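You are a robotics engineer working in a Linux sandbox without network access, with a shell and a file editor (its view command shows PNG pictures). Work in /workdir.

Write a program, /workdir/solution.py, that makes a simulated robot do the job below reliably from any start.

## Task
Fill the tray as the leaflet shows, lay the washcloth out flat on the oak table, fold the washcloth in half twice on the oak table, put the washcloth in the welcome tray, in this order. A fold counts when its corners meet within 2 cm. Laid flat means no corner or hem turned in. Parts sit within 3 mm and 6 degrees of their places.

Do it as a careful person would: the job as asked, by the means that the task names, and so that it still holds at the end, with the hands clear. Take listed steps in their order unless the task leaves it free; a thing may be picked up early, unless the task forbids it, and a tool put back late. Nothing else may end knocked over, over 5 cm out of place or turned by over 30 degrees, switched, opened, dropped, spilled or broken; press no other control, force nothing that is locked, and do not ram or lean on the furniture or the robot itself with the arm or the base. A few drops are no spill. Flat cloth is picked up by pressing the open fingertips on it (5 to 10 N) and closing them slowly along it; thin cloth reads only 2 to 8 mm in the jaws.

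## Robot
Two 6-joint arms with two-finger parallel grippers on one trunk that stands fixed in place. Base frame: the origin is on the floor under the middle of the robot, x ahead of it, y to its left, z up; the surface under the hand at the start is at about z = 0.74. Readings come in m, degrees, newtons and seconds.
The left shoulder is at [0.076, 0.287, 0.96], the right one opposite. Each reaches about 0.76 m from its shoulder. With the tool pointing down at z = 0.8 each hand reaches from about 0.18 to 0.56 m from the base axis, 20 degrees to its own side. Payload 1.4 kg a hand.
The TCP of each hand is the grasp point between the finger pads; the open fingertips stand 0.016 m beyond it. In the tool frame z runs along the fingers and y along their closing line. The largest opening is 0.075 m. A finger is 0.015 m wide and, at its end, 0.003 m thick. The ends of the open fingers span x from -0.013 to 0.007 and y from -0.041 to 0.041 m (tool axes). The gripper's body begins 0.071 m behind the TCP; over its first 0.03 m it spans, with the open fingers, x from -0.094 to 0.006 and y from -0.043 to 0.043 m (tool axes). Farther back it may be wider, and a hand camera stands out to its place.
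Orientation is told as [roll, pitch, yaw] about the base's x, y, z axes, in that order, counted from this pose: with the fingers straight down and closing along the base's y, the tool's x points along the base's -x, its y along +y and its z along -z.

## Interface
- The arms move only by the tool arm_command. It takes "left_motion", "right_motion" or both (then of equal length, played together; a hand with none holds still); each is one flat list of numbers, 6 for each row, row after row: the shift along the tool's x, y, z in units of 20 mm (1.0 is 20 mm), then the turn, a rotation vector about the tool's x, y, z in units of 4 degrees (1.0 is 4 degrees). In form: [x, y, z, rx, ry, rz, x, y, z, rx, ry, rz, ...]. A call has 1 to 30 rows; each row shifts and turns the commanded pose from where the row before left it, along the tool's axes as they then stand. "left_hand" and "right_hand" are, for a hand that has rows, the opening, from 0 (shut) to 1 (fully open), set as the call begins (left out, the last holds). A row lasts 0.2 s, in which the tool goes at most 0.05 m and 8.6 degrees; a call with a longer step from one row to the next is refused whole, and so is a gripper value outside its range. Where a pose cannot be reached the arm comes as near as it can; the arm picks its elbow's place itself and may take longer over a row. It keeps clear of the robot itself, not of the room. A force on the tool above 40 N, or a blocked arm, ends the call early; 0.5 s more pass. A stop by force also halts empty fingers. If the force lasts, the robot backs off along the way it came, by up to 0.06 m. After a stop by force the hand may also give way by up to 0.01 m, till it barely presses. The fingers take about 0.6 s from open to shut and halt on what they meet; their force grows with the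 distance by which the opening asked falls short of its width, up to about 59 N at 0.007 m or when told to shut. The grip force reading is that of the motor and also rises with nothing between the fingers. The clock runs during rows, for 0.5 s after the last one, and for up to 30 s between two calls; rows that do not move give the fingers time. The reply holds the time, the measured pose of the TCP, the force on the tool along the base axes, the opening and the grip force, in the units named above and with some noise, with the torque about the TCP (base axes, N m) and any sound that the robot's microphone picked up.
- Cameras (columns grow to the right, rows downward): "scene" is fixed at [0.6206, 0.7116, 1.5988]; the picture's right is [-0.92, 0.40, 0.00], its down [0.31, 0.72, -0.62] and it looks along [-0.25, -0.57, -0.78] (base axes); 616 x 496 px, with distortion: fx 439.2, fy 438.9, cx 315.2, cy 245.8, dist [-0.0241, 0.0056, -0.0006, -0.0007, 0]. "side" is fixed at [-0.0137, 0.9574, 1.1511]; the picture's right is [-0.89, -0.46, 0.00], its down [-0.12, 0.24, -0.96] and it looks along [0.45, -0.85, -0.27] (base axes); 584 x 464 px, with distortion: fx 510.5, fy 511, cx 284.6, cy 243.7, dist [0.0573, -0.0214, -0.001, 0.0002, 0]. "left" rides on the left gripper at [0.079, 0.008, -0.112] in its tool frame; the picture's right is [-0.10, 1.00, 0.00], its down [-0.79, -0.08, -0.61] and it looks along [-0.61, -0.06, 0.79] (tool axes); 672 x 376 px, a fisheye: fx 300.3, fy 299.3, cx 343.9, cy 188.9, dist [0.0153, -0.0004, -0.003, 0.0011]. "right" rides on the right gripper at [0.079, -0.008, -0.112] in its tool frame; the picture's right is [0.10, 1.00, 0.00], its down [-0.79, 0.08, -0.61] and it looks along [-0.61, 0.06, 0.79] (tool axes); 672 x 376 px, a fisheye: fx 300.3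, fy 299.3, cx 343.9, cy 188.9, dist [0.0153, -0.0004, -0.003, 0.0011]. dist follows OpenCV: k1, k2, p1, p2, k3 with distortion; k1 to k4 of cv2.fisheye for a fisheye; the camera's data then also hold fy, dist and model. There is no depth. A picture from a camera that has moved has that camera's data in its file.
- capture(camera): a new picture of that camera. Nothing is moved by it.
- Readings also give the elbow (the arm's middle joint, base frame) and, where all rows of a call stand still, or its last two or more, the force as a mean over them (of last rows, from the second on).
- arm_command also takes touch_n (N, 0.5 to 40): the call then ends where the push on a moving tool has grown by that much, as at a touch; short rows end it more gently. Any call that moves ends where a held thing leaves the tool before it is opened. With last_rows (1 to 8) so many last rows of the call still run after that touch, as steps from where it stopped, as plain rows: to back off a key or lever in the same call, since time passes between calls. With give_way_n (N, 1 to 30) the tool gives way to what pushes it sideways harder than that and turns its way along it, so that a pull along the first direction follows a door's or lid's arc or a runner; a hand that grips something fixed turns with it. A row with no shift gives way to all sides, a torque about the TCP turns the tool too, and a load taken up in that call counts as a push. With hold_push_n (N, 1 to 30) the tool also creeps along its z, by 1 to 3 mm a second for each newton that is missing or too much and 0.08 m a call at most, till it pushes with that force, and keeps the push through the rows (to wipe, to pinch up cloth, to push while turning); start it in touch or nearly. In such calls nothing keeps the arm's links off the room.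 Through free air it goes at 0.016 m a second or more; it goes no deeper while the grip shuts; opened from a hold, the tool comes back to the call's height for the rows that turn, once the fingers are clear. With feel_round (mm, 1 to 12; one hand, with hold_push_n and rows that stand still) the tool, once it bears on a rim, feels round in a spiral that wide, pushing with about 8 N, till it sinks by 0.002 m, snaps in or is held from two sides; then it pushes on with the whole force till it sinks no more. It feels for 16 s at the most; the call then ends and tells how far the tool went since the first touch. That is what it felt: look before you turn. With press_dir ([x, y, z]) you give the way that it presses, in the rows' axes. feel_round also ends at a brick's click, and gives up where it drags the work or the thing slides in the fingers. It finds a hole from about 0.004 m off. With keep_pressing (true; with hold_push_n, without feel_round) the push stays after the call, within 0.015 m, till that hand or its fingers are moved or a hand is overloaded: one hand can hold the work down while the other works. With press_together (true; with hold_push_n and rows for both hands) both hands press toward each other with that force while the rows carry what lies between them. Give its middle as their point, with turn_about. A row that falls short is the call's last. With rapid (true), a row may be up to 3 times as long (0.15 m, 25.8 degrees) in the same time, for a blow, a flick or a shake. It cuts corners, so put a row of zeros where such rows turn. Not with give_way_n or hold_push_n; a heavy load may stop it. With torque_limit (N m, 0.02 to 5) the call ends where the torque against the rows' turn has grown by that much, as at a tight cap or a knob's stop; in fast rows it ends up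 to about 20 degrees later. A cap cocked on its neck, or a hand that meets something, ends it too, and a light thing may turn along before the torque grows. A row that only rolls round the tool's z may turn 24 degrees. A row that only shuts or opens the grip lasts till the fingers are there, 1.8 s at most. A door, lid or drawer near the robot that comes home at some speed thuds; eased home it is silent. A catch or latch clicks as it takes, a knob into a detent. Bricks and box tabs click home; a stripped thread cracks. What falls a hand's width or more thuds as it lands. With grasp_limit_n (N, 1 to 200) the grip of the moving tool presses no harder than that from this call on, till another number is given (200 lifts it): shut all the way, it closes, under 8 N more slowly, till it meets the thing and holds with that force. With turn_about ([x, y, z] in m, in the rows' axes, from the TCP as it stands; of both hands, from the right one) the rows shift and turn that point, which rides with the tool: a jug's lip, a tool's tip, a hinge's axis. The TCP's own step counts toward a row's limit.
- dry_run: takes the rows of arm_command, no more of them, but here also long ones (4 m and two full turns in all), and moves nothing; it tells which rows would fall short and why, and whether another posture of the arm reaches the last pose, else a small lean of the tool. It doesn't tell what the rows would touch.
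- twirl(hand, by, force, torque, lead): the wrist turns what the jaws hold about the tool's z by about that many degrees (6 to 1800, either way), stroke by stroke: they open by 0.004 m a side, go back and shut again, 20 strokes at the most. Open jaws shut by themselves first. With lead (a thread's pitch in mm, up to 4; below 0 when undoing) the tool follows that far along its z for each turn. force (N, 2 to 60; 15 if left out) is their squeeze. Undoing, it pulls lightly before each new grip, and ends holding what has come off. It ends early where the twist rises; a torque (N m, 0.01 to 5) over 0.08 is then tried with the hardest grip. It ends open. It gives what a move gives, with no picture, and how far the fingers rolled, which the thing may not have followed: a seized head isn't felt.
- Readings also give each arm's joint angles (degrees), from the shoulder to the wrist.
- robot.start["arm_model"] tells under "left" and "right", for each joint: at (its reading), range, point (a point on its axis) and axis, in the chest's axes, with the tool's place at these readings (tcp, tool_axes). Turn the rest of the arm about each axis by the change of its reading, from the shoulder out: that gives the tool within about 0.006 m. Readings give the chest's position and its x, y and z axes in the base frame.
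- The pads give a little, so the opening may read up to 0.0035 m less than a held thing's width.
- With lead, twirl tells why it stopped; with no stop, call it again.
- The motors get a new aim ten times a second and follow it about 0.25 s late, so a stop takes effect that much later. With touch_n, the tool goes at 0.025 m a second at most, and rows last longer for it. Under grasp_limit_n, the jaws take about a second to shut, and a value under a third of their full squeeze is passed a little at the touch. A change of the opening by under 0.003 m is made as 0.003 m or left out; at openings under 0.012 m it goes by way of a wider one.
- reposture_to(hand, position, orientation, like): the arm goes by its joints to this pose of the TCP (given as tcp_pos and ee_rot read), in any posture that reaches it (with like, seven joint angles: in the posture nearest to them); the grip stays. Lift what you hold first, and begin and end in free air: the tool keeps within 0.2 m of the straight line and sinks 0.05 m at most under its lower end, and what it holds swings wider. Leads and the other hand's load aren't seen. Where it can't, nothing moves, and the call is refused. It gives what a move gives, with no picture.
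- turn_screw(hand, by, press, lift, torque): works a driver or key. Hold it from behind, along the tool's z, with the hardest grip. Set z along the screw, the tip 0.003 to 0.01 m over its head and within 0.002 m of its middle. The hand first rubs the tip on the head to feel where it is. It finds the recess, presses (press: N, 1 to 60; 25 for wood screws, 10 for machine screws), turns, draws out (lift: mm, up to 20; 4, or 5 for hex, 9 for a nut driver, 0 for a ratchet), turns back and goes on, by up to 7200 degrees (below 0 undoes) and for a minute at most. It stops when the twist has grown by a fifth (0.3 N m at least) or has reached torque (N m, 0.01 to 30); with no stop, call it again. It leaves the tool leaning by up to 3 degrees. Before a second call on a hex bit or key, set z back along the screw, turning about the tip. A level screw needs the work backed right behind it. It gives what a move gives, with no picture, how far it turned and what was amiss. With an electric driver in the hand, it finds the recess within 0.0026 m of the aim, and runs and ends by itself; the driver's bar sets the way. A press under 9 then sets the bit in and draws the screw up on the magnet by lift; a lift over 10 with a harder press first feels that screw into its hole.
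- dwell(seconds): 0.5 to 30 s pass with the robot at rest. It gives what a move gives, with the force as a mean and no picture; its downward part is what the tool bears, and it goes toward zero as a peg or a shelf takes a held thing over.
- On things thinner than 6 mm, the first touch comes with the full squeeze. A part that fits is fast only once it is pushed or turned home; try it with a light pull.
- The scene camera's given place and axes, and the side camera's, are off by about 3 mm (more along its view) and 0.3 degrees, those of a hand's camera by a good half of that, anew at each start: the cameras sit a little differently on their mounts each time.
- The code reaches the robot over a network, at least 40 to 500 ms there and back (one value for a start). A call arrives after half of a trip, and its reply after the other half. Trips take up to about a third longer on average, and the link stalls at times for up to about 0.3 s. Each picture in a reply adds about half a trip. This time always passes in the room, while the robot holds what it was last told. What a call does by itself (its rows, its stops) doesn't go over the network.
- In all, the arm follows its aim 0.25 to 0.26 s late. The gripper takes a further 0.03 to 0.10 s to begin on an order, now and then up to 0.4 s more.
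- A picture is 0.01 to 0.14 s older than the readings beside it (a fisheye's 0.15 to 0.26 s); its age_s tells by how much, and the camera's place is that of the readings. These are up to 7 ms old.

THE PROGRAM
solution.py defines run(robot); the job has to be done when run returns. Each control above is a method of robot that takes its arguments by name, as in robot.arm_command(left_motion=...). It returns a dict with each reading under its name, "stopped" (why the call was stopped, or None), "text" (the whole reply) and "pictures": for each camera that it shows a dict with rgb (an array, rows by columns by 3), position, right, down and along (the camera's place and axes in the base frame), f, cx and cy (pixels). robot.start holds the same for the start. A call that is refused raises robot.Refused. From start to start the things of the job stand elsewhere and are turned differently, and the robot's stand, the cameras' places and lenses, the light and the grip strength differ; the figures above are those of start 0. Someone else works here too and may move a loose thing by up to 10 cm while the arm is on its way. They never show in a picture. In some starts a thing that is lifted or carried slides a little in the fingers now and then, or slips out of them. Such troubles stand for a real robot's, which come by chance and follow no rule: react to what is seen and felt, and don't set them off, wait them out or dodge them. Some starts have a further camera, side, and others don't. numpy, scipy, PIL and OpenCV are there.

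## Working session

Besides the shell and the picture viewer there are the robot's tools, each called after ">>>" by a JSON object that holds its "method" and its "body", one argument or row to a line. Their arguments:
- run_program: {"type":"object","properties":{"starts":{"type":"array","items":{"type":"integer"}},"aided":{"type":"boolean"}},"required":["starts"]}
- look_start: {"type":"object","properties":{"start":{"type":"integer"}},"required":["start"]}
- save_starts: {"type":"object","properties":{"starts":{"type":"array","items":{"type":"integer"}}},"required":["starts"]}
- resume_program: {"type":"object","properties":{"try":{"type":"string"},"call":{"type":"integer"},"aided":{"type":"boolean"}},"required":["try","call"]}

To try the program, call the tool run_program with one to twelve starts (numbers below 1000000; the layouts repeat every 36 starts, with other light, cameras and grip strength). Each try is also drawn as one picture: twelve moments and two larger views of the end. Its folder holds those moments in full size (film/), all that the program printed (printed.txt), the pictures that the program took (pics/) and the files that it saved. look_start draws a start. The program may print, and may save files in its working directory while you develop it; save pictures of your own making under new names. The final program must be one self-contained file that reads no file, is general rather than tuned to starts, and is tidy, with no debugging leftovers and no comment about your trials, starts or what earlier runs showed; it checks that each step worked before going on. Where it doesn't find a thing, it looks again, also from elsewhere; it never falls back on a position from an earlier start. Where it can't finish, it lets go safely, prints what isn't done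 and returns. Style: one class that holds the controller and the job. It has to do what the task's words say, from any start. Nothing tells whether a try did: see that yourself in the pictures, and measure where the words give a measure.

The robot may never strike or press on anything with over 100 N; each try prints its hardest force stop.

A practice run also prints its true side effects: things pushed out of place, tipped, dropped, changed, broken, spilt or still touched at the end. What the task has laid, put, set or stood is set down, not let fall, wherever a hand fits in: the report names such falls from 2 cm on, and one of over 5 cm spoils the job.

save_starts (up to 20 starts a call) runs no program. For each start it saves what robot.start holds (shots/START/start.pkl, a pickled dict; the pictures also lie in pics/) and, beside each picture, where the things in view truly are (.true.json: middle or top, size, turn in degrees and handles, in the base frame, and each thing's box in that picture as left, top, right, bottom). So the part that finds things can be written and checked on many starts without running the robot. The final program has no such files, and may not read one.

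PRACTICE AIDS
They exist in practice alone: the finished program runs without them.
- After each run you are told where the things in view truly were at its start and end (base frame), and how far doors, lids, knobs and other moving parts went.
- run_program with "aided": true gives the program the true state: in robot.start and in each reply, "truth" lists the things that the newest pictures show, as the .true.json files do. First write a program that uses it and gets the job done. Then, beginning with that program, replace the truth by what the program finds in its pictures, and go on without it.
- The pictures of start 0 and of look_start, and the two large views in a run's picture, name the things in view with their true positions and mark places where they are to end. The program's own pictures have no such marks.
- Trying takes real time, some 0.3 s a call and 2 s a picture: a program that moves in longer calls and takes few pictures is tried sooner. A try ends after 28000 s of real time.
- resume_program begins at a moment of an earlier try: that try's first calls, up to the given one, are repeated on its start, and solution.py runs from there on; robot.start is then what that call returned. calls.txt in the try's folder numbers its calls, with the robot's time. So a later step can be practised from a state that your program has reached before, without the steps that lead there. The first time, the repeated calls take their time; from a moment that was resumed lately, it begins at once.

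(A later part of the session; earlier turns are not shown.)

```bash
cd /workdir/dev; wc -l src/*.py; cat src/g_parts.py
```

```text
   177 src/a_head.py
   252 src/b_arm.py
   269 src/c_sight.py
   227 src/d_plan.py
    14 src/e_reach.py
   259 src/f_find.py
   656 src/g_parts.py
   610 src/h_cloth.py
    79 src/i_job.py
  2543 total

    # ------------------------------------------------------------------ keeping track of the parts

    def note(self, name, place, axes):
        """Remember where a part rests."""
        balls = PARTS[name]["balls"]
        posts = [(x, y, r, z + r) for (x, y, z), r in zip(place + balls[:, :3] @ axes.T, balls[:, 3])]
        self.things[name] = dict(place=place, axes=axes, posts=posts)

    def middle(self, name):
        thing = self.things[name]
        return thing["place"] + thing["axes"] @ PARTS[name]["balls"][:, :3].mean(0)

    def surroundings(self):
        """Patches of the table round the tray."""
        return [self.patch(self.tray_points([x, y, 0]), half, TABLE + 0.02) for x, y, half in (
            (0.02, 0.27, (0.13, 0.15)), (0.2, 0.27, (0.11, 0.15)), (0.22, 0.05, (0.09, 0.15)),
            (0.17, -0.13, (0.14, 0.09)), (-0.06, -0.16, (0.14, 0.06)))]

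    def survey(self):
        """Get the bearings, look round the tray and note all parts that can be made out."""
        views = self.get_bearings()
        self.find_site(views)
        views += [self.observe(HANDS, patch, 0.3, 15) for patch in self.surroundings()]
        views = [view for view in views if view is not None]
        for name in PARTS:
            found = self.find(views, name)
            if found and found[2] > SURE:
                self.note(name, *found[:2])

    def search(self, name):
        """Find a part anew, standing or fallen: first about where it was, then all round the tray."""
        clues = [self.middle(name)] if name in self.things else self.clues
        self.clues, views = [], []
        self.things.pop(name, None)
        if "seat" in PARTS[name] and any(size((clue - self.seat(name)[0])[:2]) < 0.1 for clue in clues) and self.inspect_seat(name):
            return
        patches = [self.patch(clue, 0.11, TABLE + 0.02) for clue in clues * 2]
        for patch in patches + 2 * (self.surroundings() + [self.patch(self.tray, 0.14), self.patch((0.22, self.tray[1]), (0.06, 0.2))]):
            views.append(self.observe(HANDS, patch, 0.28, 15, views))
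            views = [view for view in views if view is not None]
            found = self.find(views, name, True, clues)
            if found and found[2] > SURE / 2:
                for _ in range(1 + (name == "vase")):
                    closer = self.observe(HANDS, self.patch(found[0], 0.06, found[0][2] + 0.02), 0.22, 45, views[-1:], 1.0)
                    views += [closer] * (closer is not None)
                found = self.find(views, name, True, clues)
                if found and found[2] > SURE:
                    return self.note(name, *found[:2])
        if "seat" not in PARTS[name] or not self.inspect_seat(name):
            raise RuntimeError(f"the {name} is not to be seen")

    def track(self, view, name, reach=12):
        """Correct a part's pose from a new picture; False if it is not about where it was."""
        thing = self.things[name]
        place, axes, match = self.fit_part([view], name, thing["place"], thing["axes"], self.resting(name, thing["axes"]),
                                           (reach, reach / 2, 4, 2.5, 2))
        if name == "flower" and abs(axes[2, 2]) < 0.9:
            place, axes = self.head_end([view], place, axes)
        if match > FAIR:
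            self.note(name, spot(place, thing["place"][2]), turn(twist(axes @ thing["axes"].T) * UP) @ thing["axes"])
        return match > FAIR

    def track_tray(self, view, pivot, search=0.0):
        """Correct the tray's pose from a hand's picture, most exactly about a point of it; False if it does not match."""
        fit = self.fit_to_tray(view, search)
        if fit is None:
            return False
        change = view["axes"] @ fit["axes"].T
        found = view["place"] + change @ (self.tray_points(pivot) - fit["place"])
        yaw = self.tray[2] + twist(change)[2]
        self.tray = np.r_[(found - turn([0, 0, yaw]) @ pivot)[:2], yaw]
        for name in self.seated:
            self.note(name, *self.seat(name))
        return True

    def refind_tray(self):
        """Look at the whole tray, which may have been moved."""
        views = []
        for _ in range(4):
            view = self.observe(HANDS, self.patch(self.tray, 0.17), 0.36, 15, views)
            if view is not None:
                views.append(view)
                if self.track_tray(view, np.zeros(3), 2):
                    return
                known, rough = self.tray, self.spot_tray(view)
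                self.tray = known if rough is None else rough
                if self.track_tray(view, np.zeros(3), 4):
                    return
                self.tray = known
        raise RuntimeError("the tray cannot be made out")

    def seat(self, name):
        """The pose that a part is to have in the tray."""
        return self.tray_points(PARTS[name]["seat"]), turn([0, 0, self.tray[2] + np.pi / 2])

    # ------------------------------------------------------------------ planning grasps

    def grasps(self, name, final):
        """Tool places and axes with which a part can be taken as it rests, its widths, the openings, and costs.

        A flower is held by its head for the vase and by its stem to be laid elsewhere. Skewed jaws turn a part as they shut.
        A way from which the camera has failed to see the part costs more.
        """
        part, place, axes = PARTS[name], self.things[name]["place"], self.things[name]["axes"]
        along, pitches = axes[:, 2], np.arange(-55, 46, 5)
        point, clear, options = place + (part["grip"] if along[2] > -0.9 else 0.011) * along, 0.003, []
        if part["square"]:
            points = place + part["mesh"].reshape(-1, 3) @ axes.T
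            point, clear = spot(points.mean(0), points[:, 2].max() - 0.007), 0.012
            skews = [0] if final or name == "block" else (-22, -11, 0, 11, 22)
            for across, flip, skew in itertools.product(axes.T[abs(axes[2]) < 0.5], (90, -90), skews):
                opening = min(JAW, round(np.ptp(points @ toward(heading(across) + skew)) + 0.02, 3))
                options += [(point, facing(heading(across) + flip + skew, pitch), round(np.ptp(points @ across), 3), opening,
                             abs(skew) / 15) for pitch in pitches]
        else:
            width = 0.041 if name == "flower" else 0.03
            yaws = range(0, 360, 10) if abs(along[2]) > 0.9 else heading(along) + np.array([0] if final else [0, 180])
            cost = name == "flower" and not final
            options = [(point, facing(yaw, pitch), width, width + 0.02, cost) for yaw in yaws for pitch in pitches]
            if abs(along[2]) < 0.9 and name != "flower" and not final:
                options += [(place + at * along, facing(yaw + skew, pitch), width, 0.05 + abs(skew) / 2000, 0.5 + abs(skew) / 10)
                            for at in (0.011, 0.024, 0.037) for yaw in yaws for skew in range(-30, 31, 15) for pitch in pitches]
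        if name == "flower" and along[2] < 0.9 and not final:
            clear = 0.001
            for at, flip, pitch, roll in itertools.product((0.014, 0.024, 0.045), range(0, 360, 180 if along[2] > -0.9 else 90),
                                                           pitches[:-5], range(-45, 46, 15)):
                tool = turn(np.radians(roll) * along) @ facing(heading(along) + flip, pitch)
                rim = 0.022 * unit(along * (tool[:, 2] @ along) - tool[:, 2])
                x, _, z = (((0.063 - at) * along + np.array([0 * rim, rim])) @ tool).T
                if (x > 0.012).all() or (x < 0.8 * z - 0.02).all() or (z > 0.022).all():
                    options += [(place + at * along, turn(np.radians(skew) * UP) @ tool, 0.005, 0.024 - abs(roll) / 15000,
                                 abs(roll) / 35 + abs(skew) / 30) for skew in range(-30, 31, 15)]
            for skew, pitch, roll in itertools.product(range(-30, 31, 15) if along[2] > -0.9 else [], range(-65, -34, 5), (-30, -15, 0, 15, 30)):
                tool = turn(np.radians(skew) * UP) @ turn(np.radians(roll) * along) @ facing(heading(along), pitch)
                back = turn(np.radians(skew) * UP) @ turn(np.radians(roll) * along) @ facing(heading(along) + 180, pitch)
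                options += [(point + 0.004 * UP, axes, 0.041, 0.068, 3 + abs(skew) / 15 + abs(roll) / 30) for axes in (tool, back)]
                for side in (-1, 1):
                    tool = turn(np.radians(skew) * UP) @ facing(heading(along) + 90 * side, 0, -15 * side) @ turn([0, np.radians(pitch), 0])
                    options += [(point - 0.022 * tool[:, 2] + 0.002 * UP, tool, 0.005, 0.04, 3 + abs(skew) / 15)] * (roll == 0)
        points, tools, widths, openings, costs = (np.array(column) for column in zip(*options))
        tips = (tools[:, 2, :1] * FINGER[:4, 0] + tools[:, 2, 2:] * FINGER[:4, 2]).min(1) - abs(tools[:, 2, 1]) * (openings / 2 + 0.003)
        back = np.clip((self.floor(self.middle(name)) + clear - points[:, 2] - tips) / -tools[:, 2, 2], 0, None)
        costs = costs + np.where(back < 0.012 + 0.003 * part["square"], 60 * back, np.inf)
        for middle, tool in self.blind:
            costs += 3 * ramp(size(tools[..., 0] - tool[:, 0]), 0.9, 0.4) * (size(middle - self.middle(name)) < 0.012)
        costs += abs(np.degrees(np.arcsin(tools[:, 2, 0])) + 25) / 60 * (abs(along[2]) > 0.9 or not final)
        return points - back[:, None] * tools[..., 2], tools, widths, openings, costs

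    @staticmethod
    def retreat(tools):
        """The direction in which a tool comes to a grasp and leaves it."""
        return unit(0.35 * UP - tools[..., 2])

    def strain(self, hand, places, tools, opening, skip):
        """Cost of tool poses at the table, with the way there and up; infinite where they cannot be had."""
        if len(places) > 20000:
            return np.concatenate([self.strain(hand, *half, skip) for half in zip(*(np.array_split(rows, 2) for rows in (places, tools, opening)))])
        shifts = np.stack([0 * places, 0.025 * self.retreat(tools), 0.05 * self.retreat(tools), 0 * places + 0.04 * UP])
        q = self.joints_for(hand, places + shifts, np.broadcast_to(tools, (4,) + tools.shape))
        slack = self.slack(hand, q).min(0)
        cost = np.where(slack > 2.5, 1.5 * ramp(slack, 14, 2) ** 2 + (q[0, :, 4] - np.pi / 2) ** 2 + 0.1 * abs(q[0, :, 5]), np.inf)
        for width in np.unique(opening[np.isfinite(cost)]):
            some = np.isfinite(cost) & (opening == width)
            room = self.room(hand, q[:3, some], width, [*skip, "arm"], low=True).min(0)
            cost[some] += np.where(room > 0.001, 2 * ramp(room, 0.015, 0) ** 2, np.inf)
        return cost + 2 * ramp(tools[:, 2, 0], -0.7, -0.92)

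    def plan(self, name, targets, hands=HANDS, final=False):
        """The easiest grasp that takes a part to one of these (place, axes, cost); None if none does."""
        place, axes = self.things[name]["place"], self.things[name]["axes"]
        places, tools, widths, openings, costs = self.grasps(name, final)
        ends, turns, extras = (np.array(column) for column in zip(*targets))
        changes, best, planting = turns @ axes.T, dict(cost=np.inf), name == "flower" and final
        for hand in hands:
            taking = costs + self.strain(hand, places, tools, openings, [name])
            good = np.argsort(taking)[:min(250, np.isfinite(taking).sum())]
            if len(good):
                g, t = (index.ravel() for index in np.meshgrid(good, np.arange(len(targets))))
                there = ends[t] + (changes[t] @ (places[g] - place)[..., None])[..., 0]
                then = changes[t] @ tools[g]
                total = taking[g] + extras[t] + self.strain(hand, there, then, widths[g] + 2 * RELEASE * (1 + planting), [name] + ["vase"] * planting)
                if final:
                    total += ramp(abs(wrap(heading(then[:, :, 1].T) - 110)), 20, 120) * 4 + 4 * ramp(then[:, 2, 0], -0.25, 0.1)
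                    total[then[:, 2, 0] < -0.85] = np.inf
                k = total.argmin()
                if total[k] < best["cost"]:
                    best = dict(cost=total[k], final=final, name=name, hand=hand, width=widths[g[k]], opening=openings[g[k]], target=t[k],
                                offset=(places[g[k]] - place) @ axes, tool=axes.T @ tools[g[k]], place=ends[t[k]], axes=turns[t[k]], then=then[k])
        return best if "hand" in best else None

    @staticmethod
    def turned(name, axes):
        """All axes of a part that count as the same as these."""
        if name == "soap":
            return [axes * signs for signs in ((1, 1, 1), (-1, -1, 1), (1, -1, -1), (-1, 1, -1))]
        return [axes @ turn(np.radians(yaw) * UP) for yaw in range(0, 360, 10)]

    def plan_to_seat(self, name, earlier, pose=None):
        """A plan that seats a part once the earlier ones are seated, from where it rests or from another pose."""
        things = dict(self.things)
        for other in earlier:
            self.note(other, *self.seat(other))
        if pose is not None:
            self.note(name, *pose)
        place, axes = self.seat(name)
        plan = self.plan(name, [(place + 0.024 * UP * (option[2, 2] < 0), option, 0) for option in self.turned(name, axes)], final=True)
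        self.things = things
        return plan

    def plan_to_bay(self, name, earlier):
        """A plan that lays a part in the tray's bay, as near as can be to the way in which it is best taken for its seat."""
        part, now = PARTS[name], self.things[name]["axes"]
        local = np.concatenate([part["mesh"].reshape(-1, 3)] + [part["crown"]] * (name == "flower"))
        attitudes, long, targets, tried = [now] + [np.eye(3)] * int(name != "flower" and now[2, 2] < 0.9), 0 if part["square"] else 2, [], {}
        if now[2, 2] < -0.9 and not part["square"]:
            attitudes = [turn(np.radians(72 if name == "flower" else 90) * toward(way)) @ now for way in range(0, 360, 30)]

        def laid(middle, axes):
            points = local @ axes.T
            return middle - spot((points.max(0) + points.min(0)) / 2, points[:, 2].min()), axes

        def dead_end(middle, axes):
            """From 0 to 1: how hard the part would be to seat from a pose."""
            key = (*middle, *np.round(6 * axes[:, long]), abs(axes[2, 2]) > 0.9)
            if key not in tried:
                onward = self.plan_to_seat(name, earlier, laid(middle, axes))
                tried[key] = 1.0 if onward is None else ramp(onward["cost"], 3, 5)
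            return tried[key]

        for x, y in itertools.product((-0.09, -0.045), (-0.045, 0.045, -0.155)):
            middle = self.tray_points([x, y, BAY_FLOOR * (y > -0.1)])
            if self.gap(middle, [name]) < 0.045:
                continue
            out = heading(middle - self.arm["right"]["base"])
< truncated lines 247-411 >
...      self.sink(hand, self.pose(hand)[0][2] - place[2] + 0.002)
        view = self.release()
        self.note(name, spot(self.things[name]["place"], plan["place"][2]), plan["axes"])
        return self.track(view, name)

    def mouth(self, view, name):
        """Where a picture shows the opening of a part's seat; None if it does not."""
        point = self.tray_points(spot(PARTS[name]["seat"], PARTS[name]["rim"]))
        if name == "flower":
            _, shift, depth = self.mark(view, "vase", *self.seat("vase"), 2.5 / size(point - view["place"]))
            return self.on_level(view, self.project(view, point) + shift, point[2]) if depth > MARKED else None
        fit = self.fit_to_tray(view, 1)
        return None if fit is None else self.on_level(view, self.project(fit, point), point[2])

    def line_up(self, helped):
        """Measure the held part against the opening under it, if helped also from the side; returns that opening."""
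        hand, name = self.load["hand"], self.load["name"]
        view = self.look(hand)
        self.track_tray(view, spot(PARTS[name]["seat"], TRAY_TOP))
        mouth = self.mouth(view, name)
        if mouth is None or not self.check_load(view):
            raise RuntimeError(f"the {name} and its place are not to be made out")
        side = helped and self.observe([OTHER[hand]], self.patch(mouth, 0.04, mouth[2] + 0.005), 0.2, 52, [view], 1.2)
        seen = self.mouth(side, name) if side else None
        if seen is not None:
            self.check_load(self.look(hand), dict(side, place=side["place"] + mouth - seen))
        return mouth

    def approach(self, hand, place, tool):
        """Come down to a pose with each joint turning the same way as ever, so that its friction and its play repeat."""
        q = self.joints_for(hand, place - 0.0035 * UP, tool)
        if self.play({hand: self.within_range(hand, q - np.outer((1, 1, 0.6, 0.25, 0), RUN_UP))}):
            raise RuntimeError(f"the {hand} arm was stopped over the tray")

    def home_in(self, hand, place, tool, point):
        """Approach a pose again and again, until a point of the tool is read to be there."""
        aim = place
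        for gain in (0.9, 0.6, 0.5, 0.5, 0.5, 0):
            self.approach(hand, aim, tool)
            there, axes = self.pose(hand)
            miss = place + tool @ point - there - axes @ point
            self.say("   miss", miss * 1000)
            if size(miss[:2]) < 0.0008 and abs(miss[2]) < 0.0025:
                return
            aim = aim + gain * miss

    def sink(self, hand, depth):
        place, tool = self.goal(hand)
        self.steer(hand, [(place - depth * UP, tool)], 0.005)

    def press_in(self, hand, level):
        """Let the tool creep down until its load bears; if that is above a level, feel round for the opening.

        A tool that points far forward cannot feel, as its wrist gives. Ending on a touch brings the command back to the tool.
        """
        down = (-UP @ self.aim[hand][1]).tolist()
        stopped = self.hold_still([hand], 12, hold_push_n=4, press_dir=down)
        self.say("   crept", (self.pose(hand)[0][2] - level) * 1000, stopped, self.true_offset(self.load["name"]))
        if self.pose(hand)[0][2] > level and down[2] > 0.85:
            stopped = self.hold_still([hand], 2, hold_push_n=8, feel_round=6, press_dir=down)
            self.say("   felt", (self.pose(hand)[0][2] - level) * 1000, stopped is not None, self.true_offset(self.load["name"]))
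        if not stopped:
            self.move(hand, self.goal(hand)[0] - 0.025 * UP, step=0.001, touch_n=0.5)

    def insert(self, plan):
        """Lower the held part into its seat and let go; a part that stays on the rim is lifted and tried nearer and farther."""
        hand, name = plan["hand"], plan["name"]
        seat = np.array(PARTS[name]["seat"])
        rim, flip = spot(seat, PARTS[name]["rim"]), (plan["place"][2] - TABLE - seat[2]) * UP
        spin = turn([0, 0, -self.tray[2]]) @ plan["axes"]

        def tool_at(point):
            return self.tool_for(point + flip, turn([0, 0, self.tray[2]]) @ spin, plan["then"])

        for _ in range(3):
            known = self.tray
            if not self.track_tray(self.carry(hand, *tool_at(self.tray_points(seat))), rim, 2):
                self.refind_tray()
            if size(self.tray[:2] - known[:2]) < 0.012:
                break
        mouth = self.tray_points(rim)
        for attempt, farther in enumerate(np.array([0, 0.0015, 0.005, -0.003, 0.008, -0.006]) * (0.4 if name == "flower" else 1)):
            self.steer(hand, [tool_at(mouth + 0.03 * UP)], 0.02)
            self.approach(hand, *tool_at(mouth + 0.015 * UP))
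            mouth = self.line_up(attempt > 0 or name == "flower")
            place, tool = tool_at(mouth + 0.004 * UP)
            place -= (farther + GLOSS * (name == "vase")) * unit(spot(tool[:, 0], 0))
            self.home_in(hand, place, tool, self.load["place"])
            depth = min(rim[2] - seat[2], 0.01 if name == "flower" else 0.016, (place + TIP * tool[:, 2] - mouth)[2] - 0.008)
            if name == "vase" or attempt and "flask" in name:
                self.press_in(hand, place[2] - 0.004 - depth / 2)
            else:
                self.sink(hand, self.pose(hand)[0][2] - place[2] + 0.017)
            found, axes, match = self.fit_load([self.look(hand)])
            miss = found - flip - mouth
            self.say("insert", name, attempt, "at", miss * 1000, np.degrees(np.arccos(abs(axes[2, 2]))), match)
            if miss[2] < -0.42 * depth and size(miss[:2]) < 0.007 + abs(farther) and abs(axes[2, 2]) > 0.98:
                break
            self.sink(hand, -0.025)
            self.check_load(self.look(hand))
        else:
            raise RuntimeError(f"the {name} does not go into its place")
        bottom = tool_at(self.tray_points(seat))[0][2]
        for _ in range(1 + (name == "flower")):
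            if self.pose(hand)[0][2] > bottom + 0.0015:
                self.sink(hand, self.pose(hand)[0][2] - bottom + 0.001)
        self.say("left", self.pose(hand)[0][2] - bottom)
        return self.release(plan["opening"] - 0.004 if name == "flower" else 0)

    def inspect_seat(self, name, view=None):
        """Look for a part in or on its seat, upright or cocked, from two sides unless a given picture shows it home."""
        place, axes = self.seat(name)
        if view is not None:
            self.note(name, *self.fit_part([view], name, place, axes, self.resting(name, axes, 0.001, 0.003), (14, 8, 4, 2.5, 2))[:2])
            if name != "flower" and self.sits(name) and self.shows([view], name, **self.things[name]):
                return True
            self.note(name, place, axes)
        views = []
        for slant, distance in ((55, 0.2), (25, 0.2), (45, 0.24), (35, 0.27), (30, 0.3)):
            view = len(views) < 2 and self.observe(HANDS, self.patch(place, 0.05, TABLE + 0.05), distance, slant, views, 1.0)
            view = view and self.fit_to_tray(view, 2)
            views += [view] * bool(view)
        mouth = spot(place, TABLE + PARTS[name]["rim"])
        starts = [(place, axes), (mouth, axes)] + [
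            (place if name == "flower" else mouth - 0.004 * UP, turn(lean * toward(way)) @ axes)
            for lean in ((0.1,) if name == "flower" else (0.25, 0.5)) for way in range(0, 360, 45)]
        leeway = self.resting(name, axes, 0.002, 0.004) * [1, 1, 0.2 if name == "flower" else 1, 1, 1, 1]
        trials = [self.fit_part(views, name, *start, leeway, (14, 8, 4, 2.5, 2)) for start in starts]
        found = max(trials, key=lambda trial: trial[2] + 0.05 * (trial is trials[0]))
        self.say("inspect", name, found[2], (found[0] - place) * 1000, np.degrees(np.arccos(found[1][2, 2])))
        self.things.pop(name, None)
        if self.shows(views, name, *found[:2]):
            self.note(name, *found[:2])
        return name in self.things

    def shows(self, views, name, place, axes, **_):
        """Whether pictures bear out a pose of a part."""
        depths = [self.mark(view, name, place, axes, 3)[2] for view in views if PARTS[name]["mark"]]
        if name == "vase" and max(depths, default=0) < MARKED:
            return False
        if name == "flower" and len(views) > 1 and min(depths) > 0.6 * MARKED:
            return True
        return self.fit_part(views, name, place, axes, self.resting(name, axes) / 10, (2,))[2] > FAIR

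    def sits(self, name, tries=0):
        """Whether a part was last seen upright in its seat; the more tries it has taken, the more lean will do."""
        place, axes = self.seat(name)
        thing = self.things[name]
        off = self.middle(name) - place - axes @ PARTS[name]["balls"][:, :3].mean(0)
        return size(off[:2]) < 0.004 and abs(off[2]) < 0.005 and abs(thing["axes"][2, 2]) > np.cos(np.radians(min(3.6 + 0.3 * tries, 5.5)))

    def recover(self):
        """After a mishap: put back whatever is still held, and take the hands clear of the table."""
        if self.load:
            hand, origin = self.load["hand"], self.load["origin"]
            self.clues = [self.pose(hand)[0], origin["place"]]
            if self.width(hand) > max(self.load["width"] / 2, 0.001):
                try:
                    self.sink(hand, -np.clip(TABLE + CLUTTER + self.hang() - self.goal(hand)[0][2], 0, None))
                    self.set_down(origin)
                except RuntimeError:
                    if self.load:
                        place, axes = self.load_pose(*self.goal(hand))
                        height = (place + PARTS[self.load["name"]]["mesh"] @ axes.T)[..., 2].min() - self.floor(place)
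                        self.move(hand, self.goal(hand)[0] - max(height - 0.002, 0.001) * UP, step=0.008)
                        self.release()
        self.load = None
        self.busy.clear()
        self.withdraw()

    def choose(self, name, earlier=()):
        """The next plan for a part: to its seat if that is easy once the earlier parts are seated, else to the bay."""
        direct = self.plan_to_seat(name, earlier)
        if direct is not None and direct["cost"] < (5 if self.floor(self.middle(name)) > TABLE else 2.5):
            return direct
        return self.plan_to_bay(name, earlier) or direct

    def rake(self, name):
        """Push a part that is hard to grasp into easier reach with shut fingertips; False if no hand can."""
        thing, balls, count = self.things[name], PARTS[name]["balls"], 15000
        centres = thing["place"] + balls[:, :3] @ thing["axes"].T
        middle, best = np.average(centres, 0, balls[:, 3] ** 3), dict(cost=np.inf)
        for hand in HANDS:
            out = heading(middle - self.arm[hand]["base"])
            ways, heights = toward(self.dice.uniform(0, 360, count)), self.dice.uniform(0.007, 0.022, (count, 1))
            tools = facing(out + self.dice.uniform(-20, 20, count), self.dice.uniform(-70, 20, count))
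            tools = tools @ turn(self.dice.uniform(-2, 2, (count, 1)) * UP)
            start = spot(middle, self.floor(middle)) + heights * UP - (balls[:, 3].max() + 0.017) * ways - TIP * tools[..., 2]
            path = start + np.array([0.04 * self.retreat(tools)] + [far * ways for far in (0, 0.018, 0.036, 0.053, 0.07)])
            swept = centres + np.array([0.015, 0.03, 0.05])[:, None, None, None] * ways[:, None]
            free = (np.minimum(self.gap(swept, [name]), self.ground(swept + 0.012 * UP) + 0.01) - balls[:, 3]).min(-1)
            cost = abs(size((middle + 0.05 * ways - self.arm[hand]["base"])[:, :2]) - 0.35) + 0.03 * ramp(free, 0.02, -0.01).sum(0) + heights[:, 0]
            q = self.joints_for(hand, path, np.broadcast_to(tools, (6,) + tools.shape))
            some = np.flatnonzero(self.slack(hand, q).min(0) > 2)
            room = np.concatenate([self.room(hand, q[:2, some], 0, ["arm"], True), self.room(hand, q[2:, some], 0, [name, "arm"], True)]).min(0)
            for k in some[room > 0.003]:
                if cost[k] < best["cost"]:
                    best = dict(cost=cost[k], hand=hand, path=[(place, tools[k]) for place in path[:, k]])
        if "hand" not in best:
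            return False
        hand, path = best["hand"], best["path"]
        self.say("rake", name, hand, best["cost"], path[1][0], path[-1][0] - path[1][0])
        self.park(OTHER[hand])
        self.travel(hand, self.joints_for(hand, *self.clear_pose(hand, *path[1], self.retreat(path[1][1]))), 0)
        self.steer(hand, path, 0.01)
        self.rise(hand)
        self.see_block()
        return True

    def fill(self, name, earlier=()):
        """Get a part into its seat; while earlier parts are to come first, only to where they will not be in its way."""
        sure = name in self.things
        for attempt in range(self.patience):
            with self.attempt(self.recover):
                if not sure:
                    if attempt and not self.folded:
                        self.uncover(name)
                    self.search(name)
                if self.sits(name, attempt):
                    self.seated.append(name)
                    return self.note(name, *self.seat(name))
                plan, sure = self.choose(name, earlier), False
                awkward = plan is None or plan["cost"] > max(9 - attempt, 6)
                if earlier and (awkward or plan["final"]):
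                    return
                if awkward and (self.unblock(name) or self.rake(name)) or plan is None:
                    continue
                self.say("plan", name, plan["final"], plan["hand"], plan["cost"], "pitch", np.degrees(np.arcsin(plan["then"][2, 0])), "yaw", heading(-plan["then"][:, 0]))
                if not self.take(plan):
                    continue
                if plan["final"]:
                    sure = self.inspect_seat(name, self.insert(plan))
                    self.clues = [self.seat(name)[0]] * (not sure)
                else:
                    sure = self.set_down(plan)
        if not earlier:
            raise RuntimeError(f"the {name} is not in its place")

    def check_tray(self):
        """See that the parts sit in the tray, and seat again those that do not; the flower tells for the vase too."""
        self.refind_tray()
        view = self.observe(HANDS, self.patch(self.tray_points([0.1, 0, 0]), (0.04, 0.09), TABLE + 0.05), 0.25, 35)
        view = view and self.fit_to_tray(view, 2)
        for name in ORDER:
            if name != "vase":
                self.seated.remove(name)
                self.inspect_seat(name, view)
                self.fill(name)

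    def fill_tray(self):
        """Seat all parts in the leaflet's order, having first fetched those that would be hard to take later."""
        self.survey()
        for k in range(len(ORDER) - 1, 0, -1):
            self.fill(ORDER[k], ORDER[:k])
        for name in ORDER:
            self.fill(name)
        self.check_tray()
```

```bash
cd /workdir/dev; sed -n 240,415p src/g_parts.py
```

```text
                targets.append((*laid(middle, axes), cost, 5 * dead_end(middle, axes) + 2 * dead_end(middle, before) + 2 * dead_end(middle, after)))
        plan = self.plan(name, [(place, axes, cost + snag) for place, axes, cost, snag in targets]) if targets else None
        return plan and dict(plan, cost=plan["cost"] - targets[plan["target"]][3])

    # ------------------------------------------------------------------ taking and setting down

    def clear_pose(self, hand, place, axes, way=UP, below=0.0):
        """The first pose along a way from this one in which the hand and its load are above the clutter."""
        for far in np.arange(0.05, 0.3, 0.01):
            there = place + far * way
            if there[2] - max(below, 0.03) > TABLE + CLUTTER + 0.005:
                tool = self.eased(hand, there, axes, JAW)
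                if self.room(hand, self.joints_for(hand, there, tool), JAW, ["arm"]) > 0.01:
                    return there, tool
        raise RuntimeError(f"no room over the table for the {hand} hand")

    def take(self, plan):
        """Grasp and lift a part as planned; False, with the hand clear again, if it is not there or the jaws catch more than it.

        A part that was found again in the same spot after the hand's camera missed it is taken on trust.
        """
        name, hand = plan["name"], plan["hand"]
        hidden = any(size(middle - self.middle(name)) < 0.012 for middle, _ in self.blind)

        def grasp():
            thing = self.things[name]
            return thing["place"] + thing["axes"] @ plan["offset"], thing["axes"] @ plan["tool"]

        planned, tool = grasp()
        way = self.retreat(tool)
        self.park(OTHER[hand])
        self.travel(hand, self.joints_for(hand, *self.clear_pose(hand, planned, tool, way)), plan["opening"])
        for stations, step in (([0.045], 0.02), ([0.01, 0], 0.015)):
            seen = self.track(self.look(hand), name)
            if not (seen or hidden) or size(grasp()[0] - planned) > 0.015:
                self.blind += [(self.middle(name), tool)] * (not seen)
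                self.rise(hand)
                return False
            place, tool = grasp()
            self.steer(hand, [(place + far * way, tool) for far in stations], step)
        self.settle(hand, place, tool, 0.0015, 2)
        self.hold_still([hand], 2, 0.0, grasp_limit_n=12 if name == "flower" else 45)
        place, tool = self.pose(hand)
        self.squeeze(name, place, tool)
        thing = self.things[name]
        leeway = self.resting(name, thing["axes"], 0.0015) * [1, 1, 3, 1, 1, 0.3]
        found, axes, match = self.fit_part([self.look(hand)], name, thing["place"], thing["axes"], leeway, (8, 6, 4, 2.5, 2))
        if match < FAIR:
            found, axes = thing["place"], thing["axes"]
        self.load = dict(name=name, hand=hand, width=self.width(hand), place=(found - place) @ tool, axes=tool.T @ axes,
                         origin=dict(name=name, hand=hand, place=spot(found, thing["place"][2]), axes=axes, then=tool))
        self.busy.add(hand)
        spare = 0.007 if name == "flower" or PARTS[name]["square"] else 0.0002
        if not max(plan["width"] - 0.008, 0.001) < self.width(hand) < plan["width"] + spare:
            self.release(plan["opening"])
            return False
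        place, tool = self.goal(hand)
        self.steer(hand, [(place + 0.035 * UP, tool)], 0.012)
        self.steer(hand, [self.clear_pose(hand, place, tool, below=self.hang())], 0.02)
        del self.things[name]
        return True

    def squeeze(self, name, place, tool):
        """Note a part where shut jaws leave it: square to them and midway between them."""
        found, axes, across = self.things[name]["place"], self.things[name]["axes"], tool[:, 1]
        level = [axis for axis in (axes.T if PARTS[name]["square"] else axes.T[2:]) if abs(axis[2]) < 0.5]
        if level:
            along = min(level + [np.cross(UP, level[0])], key=lambda axis: abs(unit(axis) @ across))
            spin = turn(-np.arctan(along @ across / (np.cross(UP, along) @ across)) * UP)
            found, axes = place + spin @ (found - place), spin @ axes
        centre = found + axes[:, 2] * (PARTS[name]["grip"] if name == "flower" else PARTS[name]["balls"][:, 2].mean())
        self.note(name, found - spot(across, 0) * ((centre - place) @ across) / size(across[:2]) ** 2, axes)

    def load_pose(self, place, tool):
        """Pose of the held part for a pose of the tool."""
        return place + tool @ self.load["place"], tool @ self.load["axes"]

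    def hang(self):
        """How far the held part reaches from the TCP."""
        return size(self.load["place"]) + 0.01

    def fit_load(self, views):
        """Pose of the held part in the room and its match, from its hand's picture and any others."""
        name, (place, tool) = self.load["name"], views[0]["tool"]
        found, axes = self.load_pose(place, tool)

        def fit(drop, shift, swing, slide, reaches):
            leeway = np.kron(np.eye(2), tool) * [shift, 0.0007, shift, swing / 2, swing, swing / 2]
            leeway[:3, 3:] = np.cross(leeway[3:, 3:].T, found + axes @ PARTS[name]["balls"][:, :3].mean(0) - place).T
            return self.fit_part(views, name, found - drop * UP, axes, np.c_[leeway, [0, 0, slide, 0, 0, 0]], reaches)

        if len(views) > 1:
            return fit(0, 0.004, 0.05, 0.005, (8, 6, 4, 2.5, 2))
        firm = fit(0, 0.001, 0.015, 0.001, (6, 4, 2.5, 2))
        slid = max((fit(drop, 0.001, 0.05, 0.005, (16, 10, 6, 4, 2.5, 2)) for drop in (0, 0.008, 0.016, -0.008)), key=lambda trial: trial[2])
        return slid if slid[2] > firm[2] + 0.1 else firm

    def check_load(self, *views):
        """Correct the part's pose in the jaws, in which it may have slid; False if the pictures do not show it well enough."""
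        load, (place, tool) = self.load, views[0]["tool"]
        if self.width(load["hand"]) < load["width"] / 2:
            raise RuntimeError(f"the {load['name']} has slipped from the jaws")
        found, axes, match = self.fit_load(views)
        if match > FAIR / len(views):
            load["place"], load["axes"] = (found - place) @ tool, tool.T @ axes
        return match > FAIR / len(views)

    def tool_for(self, place, axes, tool):
        """The tool pose near these tool axes that gives the held part this pose; a round part keeps its spin."""
        held = tool @ self.load["axes"]
        if PARTS[self.load["name"]]["square"]:
            tool = axes @ self.load["axes"].T
        else:
            tool = turn(np.cross(held[:, 2], axes[:, 2])) @ tool
        return place - tool @ self.load["place"], tool

    def carry(self, hand, place, tool):
        """Bring the held part over a pose of the tool, and see that it is still in the jaws."""
        self.travel(hand, self.joints_for(hand, *self.clear_pose(hand, place, tool, below=self.hang())), step=0.03, below=self.hang())
        view = self.look(hand)
        self.check_load(view)
        return view

    def release(self, opening=0.0):
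        """Open the jaws, at first barely so that they flick nothing, and take the hand away from what it held."""
        hand, name, width = self.load["hand"], self.load["name"], self.width(self.load["hand"])
        place, tool = self.pose(hand)
        self.note(name, *self.load_pose(place, tool))
        self.load = None
        self.busy.discard(hand)
        self.steer(hand, [(place + 0.3 * (self.goal(hand)[0] - place), tool)])
        for gap in (width + RELEASE, max(opening, width + 2 * RELEASE + 0.001)):
            self.hold_still([hand], 2, gap)
        self.steer(hand, [(self.goal(hand)[0] + 0.045 * self.retreat(tool), tool)], 0.012)
        view = self.look(hand)
        self.rise(hand)
        return view

    def rise(self, hand):
        """Take an empty hand above the clutter."""
        if self.room(hand, self.joints(hand), skip=["arm"]) < 0.005:
            place, tool = self.goal(hand)
            self.steer(hand, [self.clear_pose(hand, place - 0.03 * UP, tool)])

    def withdraw(self, hands=HANDS):
        """Take empty hands above the clutter, by way of a step aside if they are in each other's way."""
        for hand in hands:
            for _ in range(3):
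                try:
                    self.rise(hand)
                    break
                except RuntimeError:
                    self.step_aside(hand)

    def set_down(self, plan):
        """Stand or lay the held part on a level face; False if it is not seen to stay as it was put."""
        hand, name = plan["hand"], plan["name"]
        self.carry(hand, *self.tool_for(plan["place"], plan["axes"], plan["then"]))
        place, tool = self.tool_for(plan["place"], plan["axes"], plan["then"])
        self.steer(hand, [(place + 0.03 * UP, tool), (place + 0.015 * UP, tool), (place + 0.006 * UP, tool)], 0.025)
        self.sink(hand, self.pose(hand)[0][2] - place[2] + 0.002)
        view = self.release()
        self.note(name, spot(self.things[name]["place"], plan["place"][2]), plan["axes"])
        return self.track(view, name)

    def mouth(self, view, name):
        """Where a picture shows the opening of a part's seat; None if it does not."""
        point = self.tray_points(spot(PARTS[name]["seat"], PARTS[name]["rim"]))
        if name == "flower":
            _, shift, depth = self.mark(view, "vase", *self.seat("vase"), 2.5 / size(point - view["place"]))
            return self.on_level(view, self.project(view, point) + shift, point[2]) if depth > MARKED else None
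        fit = self.fit_to_tray(view, 1)
        return None if fit is None else self.on_level(view, self.project(fit, point), point[2])

    def line_up(self, helped):
        """Measure the held part against the opening under it, if helped also from the side; returns that opening."""
```

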